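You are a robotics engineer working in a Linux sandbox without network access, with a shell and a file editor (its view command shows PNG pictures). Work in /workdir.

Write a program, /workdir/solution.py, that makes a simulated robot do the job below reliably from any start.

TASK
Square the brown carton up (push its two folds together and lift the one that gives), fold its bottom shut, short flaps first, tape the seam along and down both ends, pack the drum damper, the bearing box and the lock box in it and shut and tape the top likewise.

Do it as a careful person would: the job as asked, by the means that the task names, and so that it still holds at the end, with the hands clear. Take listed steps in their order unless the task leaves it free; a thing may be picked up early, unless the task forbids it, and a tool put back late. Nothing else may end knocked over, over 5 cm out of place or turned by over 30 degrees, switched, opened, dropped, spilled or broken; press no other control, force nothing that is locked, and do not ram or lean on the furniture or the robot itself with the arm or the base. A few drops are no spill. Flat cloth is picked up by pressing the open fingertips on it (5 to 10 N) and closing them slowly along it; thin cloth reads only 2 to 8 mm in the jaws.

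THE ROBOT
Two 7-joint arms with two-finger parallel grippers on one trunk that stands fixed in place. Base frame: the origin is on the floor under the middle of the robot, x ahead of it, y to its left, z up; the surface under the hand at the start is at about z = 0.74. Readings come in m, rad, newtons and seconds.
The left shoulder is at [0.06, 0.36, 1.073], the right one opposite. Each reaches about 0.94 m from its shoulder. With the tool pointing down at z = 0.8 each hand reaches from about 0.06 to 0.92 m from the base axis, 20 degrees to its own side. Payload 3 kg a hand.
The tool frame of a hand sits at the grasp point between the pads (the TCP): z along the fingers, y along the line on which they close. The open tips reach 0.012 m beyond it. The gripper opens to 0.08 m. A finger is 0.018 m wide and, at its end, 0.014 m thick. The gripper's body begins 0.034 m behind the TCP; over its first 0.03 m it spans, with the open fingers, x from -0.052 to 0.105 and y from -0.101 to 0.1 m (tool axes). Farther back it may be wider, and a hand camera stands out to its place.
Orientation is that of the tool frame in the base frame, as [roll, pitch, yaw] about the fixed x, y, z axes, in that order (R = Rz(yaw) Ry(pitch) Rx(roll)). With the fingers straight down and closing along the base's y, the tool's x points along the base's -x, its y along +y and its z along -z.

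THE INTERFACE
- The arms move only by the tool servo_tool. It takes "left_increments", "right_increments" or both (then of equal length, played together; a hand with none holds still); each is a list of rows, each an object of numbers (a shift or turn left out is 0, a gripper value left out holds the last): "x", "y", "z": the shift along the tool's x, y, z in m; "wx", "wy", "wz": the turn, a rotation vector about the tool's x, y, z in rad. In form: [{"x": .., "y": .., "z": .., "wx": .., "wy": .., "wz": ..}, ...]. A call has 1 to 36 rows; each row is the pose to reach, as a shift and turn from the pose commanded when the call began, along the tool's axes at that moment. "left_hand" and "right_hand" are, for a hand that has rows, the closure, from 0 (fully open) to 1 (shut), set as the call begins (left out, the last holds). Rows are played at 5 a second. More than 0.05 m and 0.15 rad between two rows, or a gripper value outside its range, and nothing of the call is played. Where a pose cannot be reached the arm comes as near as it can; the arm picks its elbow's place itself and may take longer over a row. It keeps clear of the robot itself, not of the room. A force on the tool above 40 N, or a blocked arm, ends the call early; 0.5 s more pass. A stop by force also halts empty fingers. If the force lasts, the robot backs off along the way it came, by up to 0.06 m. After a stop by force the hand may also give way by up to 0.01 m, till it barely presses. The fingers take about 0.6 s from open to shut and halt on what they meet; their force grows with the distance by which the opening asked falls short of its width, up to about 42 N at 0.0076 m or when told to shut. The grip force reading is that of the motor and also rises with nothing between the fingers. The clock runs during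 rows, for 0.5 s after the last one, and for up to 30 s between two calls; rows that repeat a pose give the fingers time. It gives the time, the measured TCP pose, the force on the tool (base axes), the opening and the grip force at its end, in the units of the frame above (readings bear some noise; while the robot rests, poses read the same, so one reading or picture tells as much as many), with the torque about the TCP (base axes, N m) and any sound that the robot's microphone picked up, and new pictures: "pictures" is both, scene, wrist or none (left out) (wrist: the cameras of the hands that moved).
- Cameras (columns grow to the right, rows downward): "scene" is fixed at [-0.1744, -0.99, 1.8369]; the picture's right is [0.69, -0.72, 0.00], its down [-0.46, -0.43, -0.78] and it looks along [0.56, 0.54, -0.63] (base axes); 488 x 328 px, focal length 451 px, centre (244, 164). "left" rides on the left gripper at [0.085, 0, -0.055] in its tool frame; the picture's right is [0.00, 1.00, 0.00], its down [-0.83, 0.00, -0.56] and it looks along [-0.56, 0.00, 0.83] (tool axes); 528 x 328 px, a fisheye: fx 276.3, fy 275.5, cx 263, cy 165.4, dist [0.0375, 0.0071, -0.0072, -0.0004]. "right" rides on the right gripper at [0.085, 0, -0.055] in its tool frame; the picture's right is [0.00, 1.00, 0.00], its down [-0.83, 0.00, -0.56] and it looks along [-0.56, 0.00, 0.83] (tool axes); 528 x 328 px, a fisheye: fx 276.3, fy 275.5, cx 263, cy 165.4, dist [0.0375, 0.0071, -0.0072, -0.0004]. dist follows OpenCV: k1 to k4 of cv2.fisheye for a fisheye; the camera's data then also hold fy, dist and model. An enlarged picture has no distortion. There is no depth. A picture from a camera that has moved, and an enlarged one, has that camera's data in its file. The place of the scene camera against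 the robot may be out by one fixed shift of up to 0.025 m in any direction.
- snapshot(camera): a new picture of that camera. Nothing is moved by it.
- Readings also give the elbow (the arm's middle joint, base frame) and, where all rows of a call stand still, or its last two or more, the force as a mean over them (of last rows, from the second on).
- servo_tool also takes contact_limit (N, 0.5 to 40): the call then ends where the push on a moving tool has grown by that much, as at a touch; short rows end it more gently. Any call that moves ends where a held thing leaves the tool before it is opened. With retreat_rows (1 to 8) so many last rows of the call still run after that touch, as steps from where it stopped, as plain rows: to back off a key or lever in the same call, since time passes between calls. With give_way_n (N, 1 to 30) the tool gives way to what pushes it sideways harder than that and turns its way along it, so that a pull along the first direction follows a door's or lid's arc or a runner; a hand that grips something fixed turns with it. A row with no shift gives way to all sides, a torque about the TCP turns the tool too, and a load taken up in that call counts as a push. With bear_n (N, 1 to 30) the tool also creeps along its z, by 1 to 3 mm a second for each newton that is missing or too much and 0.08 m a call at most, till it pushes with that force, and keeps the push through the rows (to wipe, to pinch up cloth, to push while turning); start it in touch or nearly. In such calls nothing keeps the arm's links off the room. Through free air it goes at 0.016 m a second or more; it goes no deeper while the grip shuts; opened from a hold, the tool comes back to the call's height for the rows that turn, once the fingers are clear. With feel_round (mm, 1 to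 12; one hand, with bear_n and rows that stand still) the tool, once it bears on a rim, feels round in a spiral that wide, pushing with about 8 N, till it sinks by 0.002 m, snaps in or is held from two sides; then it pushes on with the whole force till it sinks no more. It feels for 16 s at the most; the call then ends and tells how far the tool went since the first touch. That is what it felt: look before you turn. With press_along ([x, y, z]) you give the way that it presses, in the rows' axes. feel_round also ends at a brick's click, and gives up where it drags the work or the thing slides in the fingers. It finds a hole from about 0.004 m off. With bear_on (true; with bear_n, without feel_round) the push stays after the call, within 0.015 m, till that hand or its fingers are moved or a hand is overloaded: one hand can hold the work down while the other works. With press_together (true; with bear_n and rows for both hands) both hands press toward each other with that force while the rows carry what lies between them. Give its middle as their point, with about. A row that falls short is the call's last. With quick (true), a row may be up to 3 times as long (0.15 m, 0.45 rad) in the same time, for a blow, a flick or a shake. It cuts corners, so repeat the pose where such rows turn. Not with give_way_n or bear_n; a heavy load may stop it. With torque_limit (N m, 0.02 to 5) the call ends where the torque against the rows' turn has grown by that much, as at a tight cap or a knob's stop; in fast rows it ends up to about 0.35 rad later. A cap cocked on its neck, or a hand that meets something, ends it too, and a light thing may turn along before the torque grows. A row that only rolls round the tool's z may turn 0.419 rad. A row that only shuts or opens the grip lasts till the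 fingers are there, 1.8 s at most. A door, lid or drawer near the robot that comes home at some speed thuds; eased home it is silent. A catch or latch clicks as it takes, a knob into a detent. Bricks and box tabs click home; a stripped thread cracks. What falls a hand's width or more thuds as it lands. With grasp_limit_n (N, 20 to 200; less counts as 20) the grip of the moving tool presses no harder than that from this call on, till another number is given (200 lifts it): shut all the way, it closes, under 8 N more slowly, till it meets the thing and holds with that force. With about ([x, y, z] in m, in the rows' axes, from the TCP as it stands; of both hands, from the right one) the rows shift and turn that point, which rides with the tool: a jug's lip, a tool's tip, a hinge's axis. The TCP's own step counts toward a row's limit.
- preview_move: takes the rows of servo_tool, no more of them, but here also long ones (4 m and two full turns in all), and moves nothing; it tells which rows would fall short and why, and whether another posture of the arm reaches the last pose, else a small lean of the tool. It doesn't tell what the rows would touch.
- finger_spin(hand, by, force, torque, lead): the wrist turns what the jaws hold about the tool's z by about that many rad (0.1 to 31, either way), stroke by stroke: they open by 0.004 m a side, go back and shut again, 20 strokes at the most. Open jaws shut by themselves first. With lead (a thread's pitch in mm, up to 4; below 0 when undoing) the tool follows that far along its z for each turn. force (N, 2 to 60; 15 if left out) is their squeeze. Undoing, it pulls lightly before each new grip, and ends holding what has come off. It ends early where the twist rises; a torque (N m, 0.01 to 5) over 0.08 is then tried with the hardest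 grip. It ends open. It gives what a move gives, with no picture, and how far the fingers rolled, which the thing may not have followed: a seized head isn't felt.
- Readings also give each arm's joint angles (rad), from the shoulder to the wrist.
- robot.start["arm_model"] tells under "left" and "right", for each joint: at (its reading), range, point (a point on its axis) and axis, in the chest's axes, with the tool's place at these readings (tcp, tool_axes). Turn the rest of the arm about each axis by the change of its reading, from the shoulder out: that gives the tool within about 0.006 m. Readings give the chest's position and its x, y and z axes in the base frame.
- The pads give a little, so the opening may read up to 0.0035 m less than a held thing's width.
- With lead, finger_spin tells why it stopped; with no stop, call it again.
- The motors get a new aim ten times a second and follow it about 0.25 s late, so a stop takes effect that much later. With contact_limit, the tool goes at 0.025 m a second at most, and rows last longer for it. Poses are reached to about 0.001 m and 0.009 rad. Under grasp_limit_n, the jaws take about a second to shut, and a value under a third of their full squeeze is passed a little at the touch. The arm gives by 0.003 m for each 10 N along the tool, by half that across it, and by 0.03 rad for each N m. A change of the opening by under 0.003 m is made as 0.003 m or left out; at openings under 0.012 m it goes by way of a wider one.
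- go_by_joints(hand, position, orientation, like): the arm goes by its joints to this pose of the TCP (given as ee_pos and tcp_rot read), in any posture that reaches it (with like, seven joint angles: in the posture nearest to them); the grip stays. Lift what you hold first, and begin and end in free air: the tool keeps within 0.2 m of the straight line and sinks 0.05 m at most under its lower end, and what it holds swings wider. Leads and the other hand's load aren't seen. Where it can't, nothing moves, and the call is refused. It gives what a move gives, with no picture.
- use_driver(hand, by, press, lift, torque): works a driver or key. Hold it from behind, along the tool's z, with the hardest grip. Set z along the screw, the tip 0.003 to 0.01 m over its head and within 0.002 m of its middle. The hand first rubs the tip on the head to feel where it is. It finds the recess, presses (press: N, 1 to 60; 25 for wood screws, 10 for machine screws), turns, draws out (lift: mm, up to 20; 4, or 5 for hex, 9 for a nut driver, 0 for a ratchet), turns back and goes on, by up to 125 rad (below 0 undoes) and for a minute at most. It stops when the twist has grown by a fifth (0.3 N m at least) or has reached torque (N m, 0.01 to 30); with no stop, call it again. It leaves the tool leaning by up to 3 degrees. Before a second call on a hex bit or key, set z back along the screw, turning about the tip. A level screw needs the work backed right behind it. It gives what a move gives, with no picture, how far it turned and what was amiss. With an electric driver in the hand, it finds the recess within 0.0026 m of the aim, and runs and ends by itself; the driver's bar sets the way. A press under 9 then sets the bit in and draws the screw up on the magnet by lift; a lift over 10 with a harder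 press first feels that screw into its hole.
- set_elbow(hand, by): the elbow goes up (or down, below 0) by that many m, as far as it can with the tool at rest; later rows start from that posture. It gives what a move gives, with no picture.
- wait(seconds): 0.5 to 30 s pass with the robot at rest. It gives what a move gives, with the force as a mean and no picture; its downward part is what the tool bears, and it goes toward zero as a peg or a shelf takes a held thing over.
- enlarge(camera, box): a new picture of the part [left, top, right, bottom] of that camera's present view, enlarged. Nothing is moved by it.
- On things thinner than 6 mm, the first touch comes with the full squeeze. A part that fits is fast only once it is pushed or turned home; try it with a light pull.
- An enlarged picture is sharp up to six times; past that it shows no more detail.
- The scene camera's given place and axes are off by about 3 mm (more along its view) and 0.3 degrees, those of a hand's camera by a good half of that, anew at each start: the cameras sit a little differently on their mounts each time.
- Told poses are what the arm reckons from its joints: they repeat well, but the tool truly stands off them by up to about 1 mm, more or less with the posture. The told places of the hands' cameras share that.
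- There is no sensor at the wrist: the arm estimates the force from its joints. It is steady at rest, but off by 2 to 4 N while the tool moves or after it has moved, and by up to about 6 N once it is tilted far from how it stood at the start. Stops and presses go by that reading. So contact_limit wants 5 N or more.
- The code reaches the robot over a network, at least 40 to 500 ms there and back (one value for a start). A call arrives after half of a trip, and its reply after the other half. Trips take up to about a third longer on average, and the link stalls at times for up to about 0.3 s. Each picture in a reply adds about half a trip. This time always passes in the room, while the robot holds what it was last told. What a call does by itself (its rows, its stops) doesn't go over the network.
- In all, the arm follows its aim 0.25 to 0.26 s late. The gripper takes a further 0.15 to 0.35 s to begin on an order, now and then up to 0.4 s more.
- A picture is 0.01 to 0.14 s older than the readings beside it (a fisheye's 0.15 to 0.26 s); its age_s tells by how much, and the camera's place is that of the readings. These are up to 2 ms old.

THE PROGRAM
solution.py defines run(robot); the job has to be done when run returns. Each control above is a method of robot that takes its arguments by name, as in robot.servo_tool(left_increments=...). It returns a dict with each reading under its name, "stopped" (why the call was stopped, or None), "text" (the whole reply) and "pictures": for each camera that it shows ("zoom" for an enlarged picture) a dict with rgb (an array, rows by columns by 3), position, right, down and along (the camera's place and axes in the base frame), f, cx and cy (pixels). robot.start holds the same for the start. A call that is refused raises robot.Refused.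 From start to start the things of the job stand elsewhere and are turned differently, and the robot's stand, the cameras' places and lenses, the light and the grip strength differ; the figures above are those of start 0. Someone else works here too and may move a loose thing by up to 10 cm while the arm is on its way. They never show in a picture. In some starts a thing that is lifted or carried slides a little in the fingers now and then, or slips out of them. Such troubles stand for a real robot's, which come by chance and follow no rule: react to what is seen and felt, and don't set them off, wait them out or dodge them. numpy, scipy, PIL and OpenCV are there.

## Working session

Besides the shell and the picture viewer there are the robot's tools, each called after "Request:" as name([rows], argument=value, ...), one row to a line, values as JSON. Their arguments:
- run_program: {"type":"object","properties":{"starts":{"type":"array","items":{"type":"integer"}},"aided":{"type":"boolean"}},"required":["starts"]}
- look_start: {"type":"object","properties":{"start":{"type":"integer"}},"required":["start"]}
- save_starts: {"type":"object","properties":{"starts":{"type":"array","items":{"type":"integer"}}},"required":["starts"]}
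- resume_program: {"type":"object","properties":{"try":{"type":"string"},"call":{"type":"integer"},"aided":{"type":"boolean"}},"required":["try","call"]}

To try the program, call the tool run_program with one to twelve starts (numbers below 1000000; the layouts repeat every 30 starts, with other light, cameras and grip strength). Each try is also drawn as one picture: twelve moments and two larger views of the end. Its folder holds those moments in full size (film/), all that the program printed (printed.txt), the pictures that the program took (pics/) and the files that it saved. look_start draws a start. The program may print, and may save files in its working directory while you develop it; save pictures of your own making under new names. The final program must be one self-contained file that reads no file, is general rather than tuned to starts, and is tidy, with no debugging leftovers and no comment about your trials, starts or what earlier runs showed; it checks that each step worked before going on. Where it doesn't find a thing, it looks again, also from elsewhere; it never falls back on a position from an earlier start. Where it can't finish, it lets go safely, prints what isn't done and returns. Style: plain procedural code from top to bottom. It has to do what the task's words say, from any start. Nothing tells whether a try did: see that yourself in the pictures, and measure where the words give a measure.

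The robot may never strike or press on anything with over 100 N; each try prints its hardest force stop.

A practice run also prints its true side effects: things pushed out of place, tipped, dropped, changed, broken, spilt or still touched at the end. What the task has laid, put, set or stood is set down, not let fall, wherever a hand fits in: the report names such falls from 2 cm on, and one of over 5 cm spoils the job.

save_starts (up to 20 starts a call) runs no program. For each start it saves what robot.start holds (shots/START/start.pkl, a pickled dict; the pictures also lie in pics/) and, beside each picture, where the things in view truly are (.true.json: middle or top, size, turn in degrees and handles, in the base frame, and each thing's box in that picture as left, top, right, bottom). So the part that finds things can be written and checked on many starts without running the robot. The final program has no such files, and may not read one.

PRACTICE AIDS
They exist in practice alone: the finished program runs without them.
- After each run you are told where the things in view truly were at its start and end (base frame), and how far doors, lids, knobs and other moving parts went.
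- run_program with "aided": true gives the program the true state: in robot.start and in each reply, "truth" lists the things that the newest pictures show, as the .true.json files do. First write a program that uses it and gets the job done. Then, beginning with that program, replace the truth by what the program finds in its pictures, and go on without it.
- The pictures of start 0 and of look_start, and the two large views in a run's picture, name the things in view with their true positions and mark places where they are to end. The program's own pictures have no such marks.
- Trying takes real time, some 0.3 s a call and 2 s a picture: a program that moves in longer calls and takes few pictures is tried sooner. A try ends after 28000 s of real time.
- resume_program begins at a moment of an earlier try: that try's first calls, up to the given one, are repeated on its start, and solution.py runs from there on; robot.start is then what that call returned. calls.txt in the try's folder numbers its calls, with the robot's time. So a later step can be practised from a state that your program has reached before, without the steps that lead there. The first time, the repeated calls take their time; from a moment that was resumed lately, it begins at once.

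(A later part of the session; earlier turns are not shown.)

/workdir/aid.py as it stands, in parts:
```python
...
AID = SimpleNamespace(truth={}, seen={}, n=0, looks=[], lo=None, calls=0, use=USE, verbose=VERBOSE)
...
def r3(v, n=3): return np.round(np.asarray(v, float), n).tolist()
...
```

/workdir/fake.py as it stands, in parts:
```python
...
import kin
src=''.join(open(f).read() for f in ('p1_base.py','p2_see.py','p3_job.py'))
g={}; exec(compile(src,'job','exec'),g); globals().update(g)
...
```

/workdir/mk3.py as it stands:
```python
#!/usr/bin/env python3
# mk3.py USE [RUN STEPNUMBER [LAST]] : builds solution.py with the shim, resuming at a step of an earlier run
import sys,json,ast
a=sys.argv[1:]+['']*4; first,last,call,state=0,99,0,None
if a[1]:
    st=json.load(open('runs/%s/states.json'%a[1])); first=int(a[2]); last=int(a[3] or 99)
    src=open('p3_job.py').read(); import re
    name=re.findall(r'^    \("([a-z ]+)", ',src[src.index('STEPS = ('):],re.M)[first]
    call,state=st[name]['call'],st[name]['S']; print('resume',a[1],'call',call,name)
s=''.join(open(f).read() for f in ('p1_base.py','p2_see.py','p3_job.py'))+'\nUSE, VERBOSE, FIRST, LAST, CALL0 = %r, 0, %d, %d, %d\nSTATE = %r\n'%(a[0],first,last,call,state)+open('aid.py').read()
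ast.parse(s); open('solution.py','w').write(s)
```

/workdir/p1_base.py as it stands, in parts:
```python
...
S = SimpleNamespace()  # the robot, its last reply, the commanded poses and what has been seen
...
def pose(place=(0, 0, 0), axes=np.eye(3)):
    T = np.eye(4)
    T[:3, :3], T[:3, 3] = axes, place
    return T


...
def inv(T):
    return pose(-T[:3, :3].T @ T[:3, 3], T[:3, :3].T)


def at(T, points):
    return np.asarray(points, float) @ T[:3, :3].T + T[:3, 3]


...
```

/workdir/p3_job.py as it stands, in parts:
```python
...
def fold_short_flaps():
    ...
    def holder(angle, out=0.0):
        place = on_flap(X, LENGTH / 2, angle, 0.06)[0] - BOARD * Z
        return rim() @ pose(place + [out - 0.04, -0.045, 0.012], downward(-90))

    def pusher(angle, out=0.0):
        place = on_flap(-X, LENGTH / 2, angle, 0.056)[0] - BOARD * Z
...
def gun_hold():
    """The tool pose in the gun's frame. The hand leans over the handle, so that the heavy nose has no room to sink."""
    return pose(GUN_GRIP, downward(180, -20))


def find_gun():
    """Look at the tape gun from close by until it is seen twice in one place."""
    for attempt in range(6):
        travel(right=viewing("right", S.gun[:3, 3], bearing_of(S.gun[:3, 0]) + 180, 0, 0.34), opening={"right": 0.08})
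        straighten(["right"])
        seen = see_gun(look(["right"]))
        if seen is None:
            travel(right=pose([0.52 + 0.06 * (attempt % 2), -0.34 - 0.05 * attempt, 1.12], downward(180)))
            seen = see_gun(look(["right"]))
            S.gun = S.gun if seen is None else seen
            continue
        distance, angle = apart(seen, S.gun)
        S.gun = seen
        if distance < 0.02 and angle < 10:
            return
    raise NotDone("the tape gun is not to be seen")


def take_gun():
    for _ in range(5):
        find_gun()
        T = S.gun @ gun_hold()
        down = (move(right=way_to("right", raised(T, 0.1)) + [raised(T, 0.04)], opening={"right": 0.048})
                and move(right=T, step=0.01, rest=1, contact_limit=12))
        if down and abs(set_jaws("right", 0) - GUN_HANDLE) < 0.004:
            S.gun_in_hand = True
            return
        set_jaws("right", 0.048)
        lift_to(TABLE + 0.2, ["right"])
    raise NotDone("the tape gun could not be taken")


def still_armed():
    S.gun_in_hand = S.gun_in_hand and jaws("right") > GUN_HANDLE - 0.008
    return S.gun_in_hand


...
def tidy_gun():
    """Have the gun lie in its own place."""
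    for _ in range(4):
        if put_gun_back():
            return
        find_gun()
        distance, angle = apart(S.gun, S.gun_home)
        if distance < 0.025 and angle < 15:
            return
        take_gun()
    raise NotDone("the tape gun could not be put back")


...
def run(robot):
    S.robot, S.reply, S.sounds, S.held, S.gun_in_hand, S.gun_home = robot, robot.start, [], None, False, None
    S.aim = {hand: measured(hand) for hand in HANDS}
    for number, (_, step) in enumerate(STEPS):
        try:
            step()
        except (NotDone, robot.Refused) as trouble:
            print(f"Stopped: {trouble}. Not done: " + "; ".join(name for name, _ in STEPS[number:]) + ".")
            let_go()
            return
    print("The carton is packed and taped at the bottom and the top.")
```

```bash
cd /workdir && python3 - <<'E'
s=open('p3_job.py').read()
s=s.replace('''    find_gun()
    S.gun_home = S.gun if S.gun_home is None else S.gun_home
    for _ in range(6):
        take_gun()''','''    S.gun_home = None
    for _ in range(6):
        take_gun()''')
s=s.replace('''            S.gun_in_hand = True
''','''            S.gun_in_hand, S.gun_home = True, S.gun if S.gun_home is None else S.gun_home
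''')
s=s.replace('if distance < 0.025 and angle < 15:','if distance < 0.015 and angle < 10:')
s=s.replace('S.gun_in_hand, S.gun_home = robot, robot.start, [], None, False, None','S.gun_in_hand = robot, robot.start, [], None, False')
s=s.replace('still_armed','gun_held')
open('p3_job.py','w').write(s)
s=open('aid.py').read()
s=s.replace('''            return r
        return f
''','''                if chain and chain[0].startswith(('lay_tape', 'put_gun_back')) and 'right' in hs and 'left' not in hs and S.gun_in_hand and 'contact_limit' not in k and robot_aided():
                    g = {a['name']: a for a in (lambda t: t.get('things', t) if isinstance(t, dict) else t)(s.r.snapshot(camera='right').get('truth') or [])}.get('red tape gun'); AID.calls += 1
                    T = pose(r['right_ee_pos'], Rotation.from_euler('xyz', r['right_tcp_rot']).as_matrix())
                    if g: print('     ingrip #%d %s mm grip %.0f' % (AID.calls, r3((at(gun_hold() @ inv(T), g['centre']) - [0, 0, 0.029]) * 1000, 0), r['right_gripper_force']), file=AID.seelog, flush=True)
            return r
        return f
def robot_aided(): return bool(AID.truth)
''')
open('aid.py','w').write(s)
E
python3 fake.py 6 | tail -2; python3 mk3.py ''
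```

```text
The carton is packed and taped at the bottom and the top.
   time 595
```

Request:
run_program(starts=[12,1,2,4], aided=true)

```text
start 12: the program ran to its end; ended at 868 s after 439 calls; force stops 0; side effects: drum damper was let fall 3 cm into its place; picture: runs/047_start12/film.png
truly, at the start (base frame, m): brown carton middle [0.734, -0.173, 0.742], turned -83.0 degrees; drum damper middle [0.674, 0.031, 0.753], turned 7.0 degrees; brown carton inside top [0.69, -0.178, 0.818], turned -83.0 degrees; bearing box middle [0.631, 0.163, 0.752], turned -90.0 degrees; lock box middle [0.899, 0.088, 0.759], turned -24.0 degrees; brown carton back bottom flap middle [0.663, -0.332, 0.751], turned to 0.0 degrees (shut 90.0, open 0.0); brown carton front bottom flap middle [0.646, -0.183, 0.742], turned to 0.0 degrees (shut 90.0, open 0.0); brown carton left bottom flap middle [0.646, -0.153, 0.748], turned to 0.0 degrees (shut 90.0, open 0.0); brown carton right bottom flap middle [0.67, -0.362, 0.744], turned to -0.0 degrees (shut 90.0, open 0.0); brown carton back wall middle [0.751, -0.322, 0.751], turned to 178.0 degrees (shut 90.0, open 0.0); brown carton left wall middle [0.731, -0.143, 0.748], turned to 2.0 degrees (shut 90.0, open 0.0); brown carton back top flap middle [0.84, -0.312, 0.751], turned to 0.0 degrees (shut 90.0, open 0.0); brown carton left top flap middle [0.815, -0.133, 0.748], turned to 0.0 degrees (shut 90.0, open 0.0); brown carton front top flap middle [0.822, -0.163, 0.742], turned to 0.0 degrees (shut 90.0, open 0.0); brown carton right top flap middle [0.839, -0.342, 0.744], turned to -0.0 degrees (shut 90.0, open 0.0)
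truly, at the end (base frame, m): brown carton middle [0.328, 0.031, 0.098], turned -170.0 degrees; brown carton inside top [0.347, -0.052, 0.124], turned -170.0 degrees
truly, parts that move: brown carton back bottom flap turns from 90 (shut) to 0 (open) degrees: 0 at the start, -0.1 to 90.3 on the way, 90 at the end; brown carton front bottom flap turns from 90 (shut) to 0 (open) degrees: 0 at the start, 0 to 90.3 on the way, 90 at the end; brown carton left bottom flap turns from 90 (shut) to 0 (open) degrees: 0 at the start, 0 to 118.5 on the way, 89.7 at the end; brown carton right bottom flap turns from 90 (shut) to 0 (open) degrees: -0 at the start, -0 to 117.5 on the way, 89.7 at the end; brown carton back wall turns from 90 (shut) to 0 (open) degrees: 178 at the start, 45 to 178 on the way, 91.6 at the end; brown carton left wall turns from 90 (shut) to 0 (open) degrees: 2 at the start, 2 to 135 on the way, 88.4 at the end; brown carton back top flap turns from 90 (shut) to 0 (open) degrees: 0 at the start, -132.6 to 90 on the way, 89.8 at the end; brown carton left top flap turns from 90 (shut) to 0 (open) degrees: 0 at the start, 0 to 90 on the way, 89.7 at the end
Stopped: the carton was upset while its top was taped. Not done: taping the top.

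start 1: the program ran to its end; ended at 813 s after 391 calls; force stops 1, the hardest at 40 N; side effects: drum damper was let fall 3 cm into its place; bearing box was let fall 3 cm into its place; picture: runs/047_start1/film.png
truly, at the start (base frame, m): brown carton middle [0.74, -0.182, 0.742], turned -121.0 degrees; drum damper middle [0.715, 0.014, 0.753], turned -8.0 degrees; brown carton inside top [0.702, -0.159, 0.818], turned -121.0 degrees; bearing box middle [0.693, 0.201, 0.752], turned -69.0 degrees; lock box middle [0.84, 0.207, 0.759], turned -35.0 degrees; brown carton back bottom flap middle [0.587, -0.265, 0.751], turned to 0.0 degrees (shut 90.0, open 0.0); brown carton right bottom flap middle [0.575, -0.293, 0.744], turned to -0.0 degrees (shut 90.0, open 0.0); brown carton back wall middle [0.663, -0.311, 0.751], turned to 178.0 degrees (shut 90.0, open 0.0); brown carton right wall middle [0.648, -0.337, 0.744], turned to 2.0 degrees (shut 90.0, open 0.0); brown carton front bottom flap middle [0.664, -0.137, 0.742], turned to 0.0 degrees (shut 90.0, open 0.0); brown carton left bottom flap middle [0.683, -0.113, 0.748], turned to 0.0 degrees (shut 90.0, open 0.0); brown carton back top flap middle [0.74, -0.356, 0.751], turned to 0.0 degrees (shut 90.0, open 0.0); brown carton left wall middle [0.756, -0.156, 0.748], turned to 2.0 degrees (shut 90.0, open 0.0); brown carton right top flap middle [0.721, -0.38, 0.744], turned to -0.0 degrees (shut 90.0, open 0.0); brown carton front top flap middle [0.816, -0.228, 0.742], turned to 0.0 degrees (shut 90.0, open 0.0); brown carton left top flap middle [0.828, -0.2, 0.748], turned to 0.0 degrees (shut 90.0, open 0.0)
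truly, at the end (base frame, m): brown carton middle [0.662, -0.012, 0.792], turned -3.0 degrees; brown carton left top flap middle [0.589, -0.086, 0.839], turned to 89.7 degrees (shut 90.0, open 0.0); brown carton front top flap middle [0.66, -0.05, 0.843], turned to 90.0 degrees (shut 90.0, open 0.0); brown carton back top flap middle [0.655, -0.127, 0.843], turned to 90.0 degrees (shut 90.0, open 0.0); brown carton right top flap middle [0.726, -0.092, 0.839], turned to 89.7 degrees (shut 90.0, open 0.0); brown carton left wall middle [0.551, -0.084, 0.792], turned to 90.5 degrees (shut 90.0, open 0.0); brown carton back wall middle [0.653, -0.166, 0.792], turned to 89.5 degrees (shut 90.0, open 0.0); brown carton right wall middle [0.765, -0.094, 0.792], turned to 90.5 degrees (shut 90.0, open 0.0); brown carton back bottom flap middle [0.655, -0.127, 0.742], turned to 90.0 degrees (shut 90.0, open 0.0); red tape gun middle [0.862, -0.378, 0.767], turned -145.0 degrees
truly, parts that move: brown carton back bottom flap turns from 90 (shut) to 0 (open) degrees: 0 at the start, -0.2 to 90 on the way, 90 at the end; brown carton right bottom flap turns from 90 (shut) to 0 (open) degrees: -0 at the start, -0 to 118.7 on the way, 89.7 at the end; brown carton back wall turns from 90 (shut) to 0 (open) degrees: 178 at the start, 45 to 178 on the way, 89.5 at the end; brown carton right wall turns from 90 (shut) to 0 (open) degrees: 2 at the start, 2 to 135 on the way, 90.5 at the end; brown carton front bottom flap turns from 90 (shut) to 0 (open) degrees: 0 at the start, 0 to 90.4 on the way, 90 at the end; brown carton left bottom flap turns from 90 (shut) to 0 (open) degrees: 0 at the start, 0 to 116.7 on the way, 89.7 at the end; brown carton back top flap turns from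 90 (shut) to 0 (open) degrees: 0 at the start, -129.9 to 90.4 on the way, 90 at the end; brown carton left wall turns from 90 (shut) to 0 (open) degrees: 2 at the start, 2 to 135 on the way, 90.5 at the end
Stopped: the tape gun met something on its way to the carton. Not done: taping the top.

start 2: the program ran to its end; ended at 669 s after 357 calls; force stops 0; side effects: wj damper on the floor; drum damper was let fall 2 cm into its place; lock box was let fall 2 cm into its place; picture: runs/047_start2/film.png
truly, at the start (base frame, m): brown carton middle [0.671, -0.129, 0.742], turned -80.0 degrees; drum damper middle [0.714, 0.029, 0.753], turned 2.0 degrees; brown carton inside top [0.627, -0.137, 0.818], turned -80.0 degrees; bearing box middle [0.663, 0.214, 0.752], turned -69.0 degrees; lock box middle [0.836, 0.125, 0.759], turned -9.0 degrees; brown carton back bottom flap middle [0.61, -0.293, 0.751], turned to 0.0 degrees (shut 90.0, open 0.0); brown carton right bottom flap middle [0.62, -0.322, 0.744], turned to -0.0 degrees (shut 90.0, open 0.0); brown carton back wall middle [0.698, -0.277, 0.751], turned to 178.0 degrees (shut 90.0, open 0.0); brown carton right wall middle [0.703, -0.307, 0.744], turned to 2.0 degrees (shut 90.0, open 0.0); brown carton front bottom flap middle [0.583, -0.145, 0.742], turned to 0.0 degrees (shut 90.0, open 0.0); brown carton left bottom flap middle [0.582, -0.115, 0.748], turned to 0.0 degrees (shut 90.0, open 0.0); brown carton back top flap middle [0.785, -0.261, 0.751], turned to 0.0 degrees (shut 90.0, open 0.0); brown carton right top flap middle [0.787, -0.291, 0.744], turned to -0.0 degrees (shut 90.0, open 0.0); brown carton left wall middle [0.665, -0.1, 0.748], turned to 2.0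 degrees (shut 90.0, open 0.0); brown carton front top flap middle [0.758, -0.113, 0.742], turned to 0.0 degrees (shut 90.0, open 0.0); brown carton left top flap middle [0.749, -0.084, 0.748], turned to 0.0 degrees (shut 90.0, open 0.0)
truly, at the end (base frame, m): brown carton middle [0.37, 0.032, 0.052], turned 172.0 degrees; brown carton inside top [0.361, -0.044, 0.098], turned 172.0 degrees
truly, parts that move: brown carton back bottom flap turns from 90 (shut) to 0 (open) degrees: 0 at the start, -0.1 to 90.3 on the way, 90 at the end; brown carton right bottom flap turns from 90 (shut) to 0 (open) degrees: -0 at the start, -0 to 118.7 on the way, 89.7 at the end; brown carton back wall turns from 90 (shut) to 0 (open) degrees: 178 at the start, 45.8 to 178 on the way, 92.2 at the end; brown carton right wall turns from 90 (shut) to 0 (open) degrees: 2 at the start, 2 to 134.2 on the way, 87.8 at the end; brown carton front bottom flap turns from 90 (shut) to 0 (open) degrees: 0 at the start, 0 to 90.3 on the way, 90 at the end; brown carton left bottom flap turns from 90 (shut) to 0 (open) degrees: 0 at the start, 0 to 116.9 on the way, 89.7 at the end; brown carton back top flap turns from 90 (shut) to 0 (open) degrees: 0 at the start, -130.6 to 90 on the way, 87 at the end; brown carton right top flap turns from 90 (shut) to 0 (open) degrees: -0 at the start, -0 to 89.7 on the way, 89.6 at the end
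Stopped: the carton was upset while its top was taped. Not done: taping the top.

start 4: the program ran to its end; ended at 682 s after 349 calls; force stops 0; side effects: wj damper on the floor; picture: runs/047_start4/film.png
truly, at the start (base frame, m): brown carton middle [0.695, -0.17, 0.742], turned -105.0 degrees; drum damper middle [0.747, 0.044, 0.753], turned -24.0 degrees; brown carton inside top [0.652, -0.158, 0.818], turned -105.0 degrees; bearing box middle [0.67, 0.167, 0.752], turned -118.0 degrees; lock box middle [0.835, 0.206, 0.759], turned -10.0 degrees; brown carton back wall middle [0.658, -0.315, 0.751], turned to 178.0 degrees (shut 90.0, open 0.0); brown carton back bottom flap middle [0.572, -0.292, 0.751], turned to 0.0 degrees (shut 90.0, open 0.0); brown carton back top flap middle [0.744, -0.337, 0.751], turned to 0.0 degrees (shut 90.0, open 0.0); brown carton front bottom flap middle [0.609, -0.147, 0.742], turned to 0.0 degrees (shut 90.0, open 0.0); brown carton left wall middle [0.703, -0.14, 0.748], turned to 2.0 degrees (shut 90.0, open 0.0); brown carton left bottom flap middle [0.621, -0.119, 0.748], turned to 0.0 degrees (shut 90.0, open 0.0); brown carton front top flap middle [0.781, -0.192, 0.742], turned to 0.0 degrees (shut 90.0, open 0.0); brown carton left top flap middle [0.785, -0.162, 0.748], turned to 0.0 degrees (shut 90.0, open 0.0); red tape gun middle [0.785, -0.529, 0.769], turned -2.0 degrees; leaflet middle [0.999, -0.075, 0.873], turned -98.0 degrees
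truly, at the end (base frame, m): brown carton middle [0.354, 0.059, 0.077], turned 152.0 degrees; brown carton inside top [0.331, -0.012, 0.125], turned 152.0 degrees
truly, parts that move: brown carton back wall turns from 90 (shut) to 0 (open) degrees: 178 at the start, 45 to 178 on the way, 90.9 at the end; brown carton back bottom flap turns from 90 (shut) to 0 (open) degrees: 0 at the start, -0.1 to 90.2 on the way, 90 at the end; brown carton back top flap turns from 90 (shut) to 0 (open) degrees: 0 at the start, -131.4 to 89.9 on the way, 87.1 at the end; brown carton front bottom flap turns from 90 (shut) to 0 (open) degrees: 0 at the start, 0 to 90.4 on the way, 90 at the end; brown carton left wall turns from 90 (shut) to 0 (open) degrees: 2 at the start, 2 to 135 on the way, 89.1 at the end; brown carton left bottom flap turns from 90 (shut) to 0 (open) degrees: 0 at the start, 0 to 118.6 on the way, 89.7 at the end; brown carton front top flap turns from 90 (shut) to 0 (open) degrees: 0 at the start, -130.4 to 90 on the way, 87.5 at the end; brown carton left top flap turns from 90 (shut) to 0 (open) degrees: 0 at the start, -1.5 to 89.7 on the way, 89.6 at the end
Stopped: the carton was upset while its top was taped. Not done: taping the top.
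```

```bash
cd /workdir && for s in 12 1 2 4; do echo "=== $s"; grep -E "^  !|^== tap|ingrip|   gun" runs/047_start$s/seen.txt | cut -c1-210 | sed 's/ingrip //; s/ mm grip/g/; s/  */ /g' | tr '\n' ';'; echo; done; grep -A60 "== taping the top" runs/047_start4/moves.txt | cut -c1-150 | sed 's/ Q4 \[[^]]*\]//' | sed -n 5,42p
```

```text
=== 12
 gun #8 ([0.773, -0.562], -6) | None;== taping the bottom #124 t236; gun #129 ([0.773, -0.562], -6) | None; #134 [-1.0, 1.0, -1.0]g 20; #136 [-2.0, 0.0, -1.0]g 20; #161 [-1.0, 1.0, -1.0]g 20; #164 [-1.0, 1.0, -0.0]g 20; ! #165 ['put_gun_back:871', 'tidy_gun:885'] stopped in row 9 (right hand): the held thing left the tool; the commanded pose is now the measured one; #166 [-6.0, -17.0, -22.0]g 16; gun #170 ([0.766, -0.577], 17) | None; gun #173 ([0.766, -0.577], 17) | None; gun #176 ([0.766, -0.577], 17) | None; #181 [-1.0, 1.0, -1.0]g 20; ! #248 ['lower_into_carton:796', 'pack:807'] stopped in row 8 (left hand): the held thing left the tool; the commanded pose is now the measured one;== taping the top #316 t611; gun #321 ([0.773, -0.562], -6) | None; #326 [-0.0, 1.0, -0.0]g 20; #328 [-1.0, 0.0, 0.0]g 20; #354 [2.0, -0.0, -1.0]g 20; #357 [3.0, 1.0, -1.0]g 20; #359 [2.0, 0.0, 0.0]g 20; gun #383 ([0.776, -0.561], -6) | None; #388 [1.0, 1.0, -1.0]g 20; #390 [-0.0, 0.0, -1.0]g 20; #421 [12.0, 1.0, 5.0]g 20; #424 [12.0, 0.0, 6.0]g 20; #426 [13.0, 1.0, -4.0]g 20;
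=== 1
 gun #5 ([0.752, -0.517], -8) | None;== taping the bottom #121 t244; gun #125 ([0.752, -0.517], -8) | None; #130 [-1.0, 0.0, 0.0]g 33; #132 [0.0, -0.0, 1.0]g 33; #154 [-0.0, 0.0, 1.0]g 33; #157 [-1.0, 0.0, 1.0]g 33; #159 [-1.0, -0.0, 1.0]g 33; ! #244 ['lower_into_carton:796', 'pack:807'] stopped in row 13 (left hand): the held thing left the tool; the commanded pose is now the measured one;== taping the top #309 t636; gun #314 ([0.75, -0.517], -8) | None; #319 [2.0, -0.0, 1.0]g 33; #321 [2.0, -0.0, 1.0]g 33; #345 [1.0, -0.0, 1.0]g 33; #348 [1.0, 0.0, 1.0]g 33; #350 [0.0, 0.0, 0.0]g 33; gun #373 ([0.751, -0.517], -8) | None; #378 [1.0, 0.0, -0.0]g 33; ! #379 ['lay_tape:922', 'tape_seam:971'] stopped in row 11 (right hand): the force on the tool passed its limit at 40 N (the readings are from after the stop); the commanded pose is; #380 [302.0, 19.0, -15.0]g 0; #384 [209.0, -62.0, -223.0]g 0; #386 [91.0, 153.0, -23.0]g 0;
=== 2
 gun #9 ([0.783, -0.555], -9) | None;== taping the bottom #114 t209; gun #119 ([0.783, -0.555], -9) | None; #124 [0.0, 0.0, 1.0]g 40; #126 [1.0, 0.0, 2.0]g 40; #147 [1.0, 0.0, 1.0]g 40; #150 [-1.0, -0.0, 0.0]g 40; #152 [0.0, -0.0, 1.0]g 40; ! #238 ['lower_into_carton:796', 'pack:807'] stopped in row 4 (left hand): the held thing left the tool; the commanded pose is now the measured one;== taping the top #289 t543; gun #293 ([0.783, -0.555], -9) | None; ! #297 ['lay_tape:922', 'tape_seam:971'] stopped in row 5 (right hand): the held thing left the tool; the commanded pose is now the measured one; #298 [1.0, -70.0, -66.0]g 29; gun #302 ([0.751, -0.58], 12) | None; gun #305 ([0.751, -0.58], 12) | None; #310 [0.0, 1.0, 1.0]g 40; #312 [1.0, 0.0, 1.0]g 40; #338 [6.0, 0.0, 3.0]g 40; #341 [6.0, -0.0, 3.0]g 40; #343 [6.0, 0.0, 2.0]g 40;
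=== 4
 gun #5 ([0.785, -0.529], -2) | None;== taping the bottom #97 t189; gun #102 ([0.785, -0.529], -2) | None; #107 [1.0, 0.0, 2.0]g 37; #109 [1.0, 0.0, 2.0]g 37; #132 [-1.0, 0.0, 2.0]g 37; #135 [-1.0, 1.0, 3.0]g 36; #137 [-1.0, 1.0, 2.0]g 38;== taping the top #280 t553; gun #285 ([0.784, -0.529], -2) | None; ! #289 ['lay_tape:922', 'tape_seam:971'] stopped in row 5 (right hand): the held thing left the tool; the commanded pose is now the measured one; #290 [-2.0, -43.0, -78.0]g 29; gun #294 ([0.755, -0.53], -3) | None; gun #297 ([0.755, -0.53], -3) | None; #302 [0.0, 1.0, 1.0]g 37; #304 [-0.0, 1.0, 1.0]g 37; #330 [5.0, 1.0, 2.0]g 37; #333 [6.0, 0.0, 1.0]g 37; #335 [5.0, -0.0, 1.0]g 38;
#287 t566 take_gun:851 r [0.7425, -0.5458, 0.771] F[-1.0, 0.0, 2.0] w0.0479
#288 t568 set_jaws:203 r [0.7422, -0.5454, 0.7697] F[-0.0, 1.0, 4.0] w0.0220
#289 t570 lay_tape:922 r [0.7169, -0.528, 0.8519] F[-1.0, 1.0, -3.0] w0.0000 stopped in row 5 (right hand): the held thing left the tool; the commande
#291 t571 lift_to:223 r [0.7167, -0.5284, 0.9393] F[0.0, 1.0, -2.0] w0.0000
#292 t573 find_gun:831 r [0.6787, -0.5249, 0.9674] F[-0.0, -1.0, -2.0] w0.0797
#295 t576 find_gun:831 r [0.6496, -0.5243, 0.9676] F[1.0, 0.0, -2.0] w0.0797
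#298 t580 take_gun:850 r [0.7131, -0.5444, 0.8096] F[-0.0, 1.0, -0.0] w0.0477
#299 t582 take_gun:851 r [0.7127, -0.5454, 0.7698] F[-2.0, 1.0, 3.0] w0.0477
#300 t584 set_jaws:203 r [0.7129, -0.5452, 0.7696] F[-2.0, 2.0, 4.0] w0.0220
#301 t587 lay_tape:922 r [0.6799, -0.4994, 0.8998] F[-3.0, -0.0, -8.0] w0.0220
#303 t593 lay_tape:922 r [0.8299, -0.0838, 0.9766] F[-5.0, -1.0, -7.0] w0.0220
#305 t595 roll:916 r [0.8158, -0.0835, 0.9775] F[1.0, -1.0, -8.0] w0.0220
#306 t596 roll:916 r [0.8129, -0.0837, 0.9779] F[2.0, -1.0, -7.0] w0.0220 heard: rip
#307 t598 roll:916 r [0.8136, -0.0836, 0.9869] F[1.0, -2.0, -8.0] w0.0220
#308 t601 roll:916 r [0.8121, -0.0831, 1.0329] F[-0.0, -1.0, -5.0] w0.0220 heard: rip, rip
#309 t603 roll:916 r [0.8011, -0.0835, 1.037] F[5.0, -1.0, -8.0] w0.0221 heard: rip
#310 t605 roll:916 r [0.8015, -0.0843, 1.0348] F[3.0, -0.0, -6.0] w0.0221
#311 t606 roll:916 r [0.8019, -0.0843, 1.0346] F[3.0, -0.0, -2.0] w0.0221
#312 t607 roll:916 r [0.8016, -0.0841, 1.0345] F[3.0, -1.0, -0.0] w0.0221
#313 t608 roll:916 r [0.8016, -0.0841, 1.0345] F[3.0, -1.0, -0.0] w0.0221
#314 t610 roll:916 r [0.8021, -0.0841, 1.0343] F[3.0, -1.0, 2.0] w0.0221
#315 t611 roll:916 r [0.783, -0.0841, 1.0344] F[4.0, 1.0, 3.0] w0.0239
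#316 t614 roll:916 r [0.7581, -0.0823, 1.0325] F[6.0, 0.0, 2.0] w0.0268
#317 t616 roll:916 r [0.7231, -0.0823, 1.031] F[4.0, 1.0, -4.0] w0.0301
#318 t618 lay_tape:950 l [0.5824, -0.0001, 0.9099] F[-1.0, -1.0, 0.0] w0.0518
#319 t622 lay_tape:951 l [0.6971, -0.0257, 0.8842] F[-3.0, -1.0, -0.0] w0.0637 heard: snap, thud, thud
#320 t624 lay_tape:952 l [0.6969, -0.0253, 0.8601] F[-2.0, -1.0, 0.0] w0.0637
#321 t632 roll:916 r [0.5582, -0.0768, 1.0209] F[-2.0, 0.0, -8.0] w0.0220
#322 t635 roll:916 r [0.5055, -0.0763, 1.0127] F[-4.0, 1.0, -8.0] w0.0220
#323 t642 roll:916 r [0.427, -0.0747, 0.9427] F[-4.0, -0.0, -6.0] w0.0220
#324 t644 roll:916 r [0.4292, -0.0742, 0.9233] F[-4.0, 1.0, -7.0] w0.0220
#325 t646 roll:916 r [0.4289, -0.0744, 0.9069] F[-3.0, 1.0, -5.0] w0.0220
#326 t649 roll:916 r [0.4695, -0.0756, 0.9424] F[-4.0, -1.0, -7.0] w0.0220
#327 t651 roll:916 r [0.4809, -0.0755, 0.9477] F[-4.0, -1.0, -8.0] w0.0220
#328 t652 roll:916 r [0.4878, -0.0759, 0.9507] F[-4.0, -1.0, -8.0] w0.0220
#329 t654 lay_tape:962 r [0.4279, -0.0746, 0.9419] F[-2.0, -1.0, -8.0] w0.0220
#331 t658 lay_tape:963 l [0.6802, 0.0706, 1.0123] F[-1.0, -1.0, 0.0] w0.0637 r [0.4529, -0.2952, 1.0426] F[-3.0, 1.0, -7.0] w0.0220 Q4 [-2.21, 0.81, 1
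#332 t660 put_gun_back:869 r [0.6196, -0.4799, 0.9793] F[-3.0, 1.0, -7.0] w0.0220
```

```bash
cd /workdir && grep -E "^#(3(7[4-9]|8[0-9])|33[0-9]|32[2-9]) " runs/047_start1/moves.txt | cut -c1-130 | sed 's/ Q4 \[[^]]*\]//'; grep -E "carton" runs/047_start1/seen.txt | tail -2 | cut -c1-150; for a in "12 24[4-9]" "1 24[0-6]" "2 23[4-9]"; do set -- $a; echo; grep -E "^#$2 " runs/047_start$1/moves.txt | cut -c1-150; grep inside runs/047_start$1/seen.txt | cut -c1-100; done; ls runs/047_start1/film
```

```text
#322 t663 roll:916 r [0.7947, -0.0969, 0.9788] F[4.0, 0.0, -7.0] w0.0219
#323 t664 roll:916 r [0.7896, -0.0969, 0.9792] F[7.0, 1.0, -7.0] w0.0220 heard: rip
#324 t666 roll:916 r [0.7894, -0.0965, 0.9891] F[6.0, 2.0, -8.0] w0.0221
#325 t669 roll:916 r [0.7883, -0.0962, 1.0347] F[4.0, 1.0, -4.0] w0.0221 heard: rip, rip
#326 t672 roll:916 r [0.7777, -0.0969, 1.0391] F[8.0, 1.0, -2.0] w0.0222
#327 t673 roll:916 r [0.7775, -0.0964, 1.0368] F[9.0, 1.0, -0.0] w0.0224
#328 t674 roll:916 r [0.7774, -0.0964, 1.0368] F[9.0, 1.0, -0.0] w0.0224
#329 t675 roll:916 r [0.7776, -0.0968, 1.0368] F[7.0, 1.0, 2.0] w0.0224
#330 t677 roll:916 r [0.7594, -0.0954, 1.037] F[8.0, 1.0, 3.0] w0.0242
#331 t679 roll:916 r [0.734, -0.0935, 1.0358] F[10.0, 2.0, -2.0] w0.0272
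#332 t681 roll:916 r [0.7337, -0.0932, 1.0357] F[10.0, 2.0, 0.0] w0.0273
#333 t683 roll:916 r [0.6985, -0.0914, 1.0371] F[6.0, 2.0, 8.0] w0.0310
#334 t685 lay_tape:950 l [0.5601, -0.0038, 0.9052] F[1.0, -1.0, 0.0] w0.0520
#335 t690 lay_tape:951 l [0.6735, -0.031, 0.8788] F[0.0, 1.0, -0.0] w0.0640
#336 t692 lay_tape:952 l [0.6742, -0.0313, 0.8593] F[-0.0, 0.0, 4.0] w0.0639
#337 t700 roll:916 r [0.538, -0.0797, 1.0278] F[2.0, 1.0, -1.0] w0.0240 heard: snap
#338 t703 roll:916 r [0.4804, -0.0767, 1.0186] F[2.0, 3.0, 0.0] w0.0232
#339 t710 roll:916 r [0.3998, -0.071, 0.946] F[-4.0, 3.0, -7.0] w0.0220 heard: ri
#374 t783 take_gun:850 r [0.7078, -0.528, 0.8096] F[-1.0, 2.0, 0.0] w0.0479
#375 t786 take_gun:851 r [0.7072, -0.5278, 0.7708] F[-2.0, 1.0, 4.0] w0.0479
#376 t788 set_jaws:203 r [0.7073, -0.5281, 0.7706] F[-2.0, -0.0, 1.0] w0.0219
#377 t791 lay_tape:922 r [0.6794, -0.499, 0.9001] F[0.0, 2.0, -7.0] w0.0219
#379 t794 lay_tape:922 r [0.6681, -0.3612, 1.055] F[1.0, 1.0, -3.0] w0.0294 stopped in row 11 (right hand): the force on the tool 
#381 t796 let_go:987 l [0.5865, -0.0458, 0.9186] F[2.0, 0.0, -0.0] w0.0520 r [0.6676, -0.4019, 1.1141] F[2.0, 2.0, -3.0] w0.0286
#382 t798 lift_to:223 l [0.5857, -0.0456, 1.054] F[1.0, -0.0, -0.0] w0.0520
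#383 t800 put_gun_back:869 r [0.6195, -0.4803, 0.9789] F[1.0, 2.0, -2.0] w0.0286
#385 t803 put_gun_back:871 r [0.7077, -0.528, 0.7889] F[-1.0, 1.0, 0.0] w0.0286
#387 t805 put_gun_back:873 r [0.7074, -0.5281, 0.7669] F[-1.0, 1.0, -0.0] w0.0286
#388 t807 set_jaws:203 r [0.7074, -0.5281, 0.7669] F[-0.0, 1.0, -0.0] w0.0476
#389 t809 lift_to:223 r [0.7072, -0.5275, 0.9388] F[0.0, 0.0, -2.0] w0.0476
   carton #286 [0.6525, -0.0876] yaw -3.5 shear 0.01 long [-74.0, -70.0] dz -0.0001 tip 0.2 short [0.1, -0.0] other [90.0, 89.7, 89.7, 89.7]
   carton #357 [0.6575, -0.0886] yaw -2.6 shear 0.01 long [90.0, 90.0] dz -0.0005 tip 0.0 short [89.8, 89.8] other [None, 90.0, 89.7, 89.7]

#245 t468 pick_up:431 l [0.7253, 0.3777, 0.8013] F[1.0, -0.0, 1.0] w0.0800
#246 t470 pick_up:432 l [0.7253, 0.3772, 0.7606] F[0.0, 0.0, 1.0] w0.0800
#247 t472 set_jaws:203 l [0.7253, 0.3773, 0.7606] F[0.0, -0.0, 1.0] w0.0560
#248 t474 lower_into_carton:796 l [0.7255, 0.3759, 0.9813] F[-0.0, -0.0, 0.0] w0.0458 heard: thud stopped in row 8 (left hand): the held thing left th
#249 t477 stand_by:297 l [0.6198, 0.1099, 1.1001] F[-0.0, 2.0, -1.0] w0.0800 r [0.6202, -0.2694, 1.099] F[-1.0, -2.0, 2.0] w0.0800
   inside #240 drum damper True ([0.002, -0.034, -0.082], -10.0, 0) seen None
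   inside #255 bearing box False ([0.06, 0.466, -0.091], 3.0, 0) seen None
   inside #278 bearing box True ([0.047, 0.016, -0.084], 91.0, 0) seen None
   inside #296 lock box True ([-0.016, 0.014, -0.063], 0.0, 18) seen None

#241 t487 pick_up:431 l [0.6882, 0.2184, 0.8118] F[-0.0, -1.0, 0.0] w0.0718
#242 t490 pick_up:432 l [0.6878, 0.2189, 0.7716] F[1.0, -2.0, -1.0] w0.0718
#243 t492 set_jaws:203 l [0.6878, 0.2189, 0.7717] F[1.0, -2.0, -1.0] w0.0488
#244 t495 lower_into_carton:796 l [0.6596, 0.1164, 0.9828] F[-2.0, 0.0, -0.0] w0.0000 heard: thud stopped in row 13 (left hand): the held thing left t
#245 t498 stand_by:297 l [0.6192, 0.1096, 1.1004] F[0.0, 1.0, -0.0] w0.0796 r [0.6199, -0.2702, 1.0998] F[-1.0, 0.0, -2.0] w0.0799
   inside #218 drum damper True ([0.004, -0.034, -0.082], -9.0, 0) seen None
   inside #236 bearing box True ([0.048, 0.014, -0.083], 91.0, 0) seen None
   inside #251 lock box False ([-0.012, 0.219, -0.084], 12.0, 0) seen None
   inside #289 lock box True ([-0.016, 0.022, -0.063], 3.0, 18) seen None

#235 t433 pick_up:431 l [0.6855, 0.4003, 0.8121] F[-1.0, 0.0, -1.0] w0.0718
#236 t435 pick_up:432 l [0.686, 0.4005, 0.7714] F[-1.0, -1.0, 1.0] w0.0718
#237 t437 set_jaws:203 l [0.686, 0.4004, 0.7716] F[-1.0, -2.0, 1.0] w0.0487
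#238 t438 lower_into_carton:796 l [0.6852, 0.4004, 0.8725] F[-1.0, -1.0, 2.0] w0.0000 stopped in row 4 (left hand): the held thing left the tool; the 
#239 t440 lift_to:223 l [0.6845, 0.4008, 0.9831] F[-2.0, -0.0, -2.0] w0.0000
   inside #211 drum damper True ([0.003, -0.034, -0.082], -10.0, 0) seen None
   inside #230 bearing box True ([0.047, 0.016, -0.084], 92.0, 0) seen None
   inside #246 lock box False ([0.053, 0.478, -0.084], -1.0, 0) seen None
   inside #269 lock box True ([-0.026, 0.017, -0.077], -1.0, 4) seen None
00_0s.png
01_38s.png
02_61s.png
03_97s.png
04_143s.png
05_202s.png
06_257s.png
07_361s.png
08_504s.png
09_644s.png
10_718s.png
11_813s.png
```

```bash
cd /workdir
for r in 045_start0 045_start3 045_start10 045_start12 047_start12 047_start1 047_start2 047_start4; do echo -n "$r: "; grep -E "^   (part|flat)" runs/$r/seen.txt | sed -E 's/ \| None//; s/   (part|flat) //; s/drum damper/D/; s/bearing box/B/; s/lock box/L/; s/[][(),]//g; s/0\././g' | tr '\n' ';'; echo; done | cut -c1-700
```

```text
045_start0: #4 .728 -.203 -18;#8 D .657 .073 12;#8 B .701 .171 -73;#8 L .859 .174 8;#12 D .657 .073 12;#24 B .701 .171 -73;#36 L .859 .174 8;#50 .728 -.203 -18;#60 .663 -.154 0;#203 D .726 .31 1;#221 B .725 .401 0;#239 L .725 .221 0;
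045_start3: #4 .679 -.22 5;#8 D .797 .063 2;#8 B .716 .176 -51;#8 L .905 .147 -16;#12 D .797 .063 2;#25 L .905 .147 -16;#37 B .716 .176 -51;#50 .679 -.22 5;#60 .662 -.156 0;#206 D .725 .31 0;#224 B .785 .19 0;#243 L .726 .4 -1;
045_start10: #4 .694 -.166 -22;#4 D .742 .062 -6;#4 B .603 .097 -89;#4 L .688 .233 -33;#8 D .742 .062 -6;#21 B .603 .097 -89;#34 .694 -.166 -22;#44 .661 -.153 0;#188 D .665 .34 0;#206 B .816 .25 0;#224 L .688 .233 -33;#248 L .689 .234 -33;#252 L .689 .234 -33;
045_start12: #4 .743 -.247 7;#8 D .674 .031 7;#8 B .631 .163 -90;#8 L .899 .088 -24;#12 D .674 .031 7;#25 L .899 .088 -24;#37 B .631 .163 -90;#50 .743 -.247 7;#60 .659 -.156 0;
047_start12: #4 .743 -.247 7;#8 D .674 .031 7;#8 B .631 .163 -90;#8 L .899 .088 -24;#12 D .674 .031 7;#25 L .899 .088 -24;#37 B .631 .163 -90;#50 .743 -.247 7;#60 .66 -.156 0;#226 D .725 .31 0;#244 B .726 .399 0;#260 B .726 .385 3;#264 B .726 .385 3;#282 L .756 .221 0;
047_start1: #5 .701 -.246 -31;#5 D .715 .014 -8;#5 B .693 .201 -69;#5 L .84 .207 -35;#10 D .715 .014 -8;#22 B .693 .201 -69;#34 L .84 .207 -35;#47 .701 -.246 -31;#57 .667 -.154 0;#204 D .693 .31 0;#222 B .724 .4 -1;#240 L .727 .22 0;#256 L .646 .139 12;#261 L .646 .139 12;#274 L .695 .31 0;
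047_start2: #5 .684 -.203 10;#9 D .714 .029 2;#9 B .663 .214 -69;#9 L .836 .125 -9;#14 D .714 .029 2;#26 L .836 .125 -9;#40 .684 -.203 10;#50 .662 -.157 0;#197 D .723 .31 0;#215 B .663 .214 -69;#234 L .725 .401 0;#251 L .715 .399 -1;#255 L .715 .399 -1;
047_start4: #4 .676 -.242 -15;#5 D .747 .044 -24;#5 B .67 .167 -118;#5 L .835 .206 -10;#10 D .747 .044 -24;#23 .676 -.242 -15;#33 .66 -.155 1;#182 D .725 .311 0;#200 B .67 .167 -118;#218 L .835 .206 -10;#242 L .836 .206 -10;#246 L .836 .206 -10;
```

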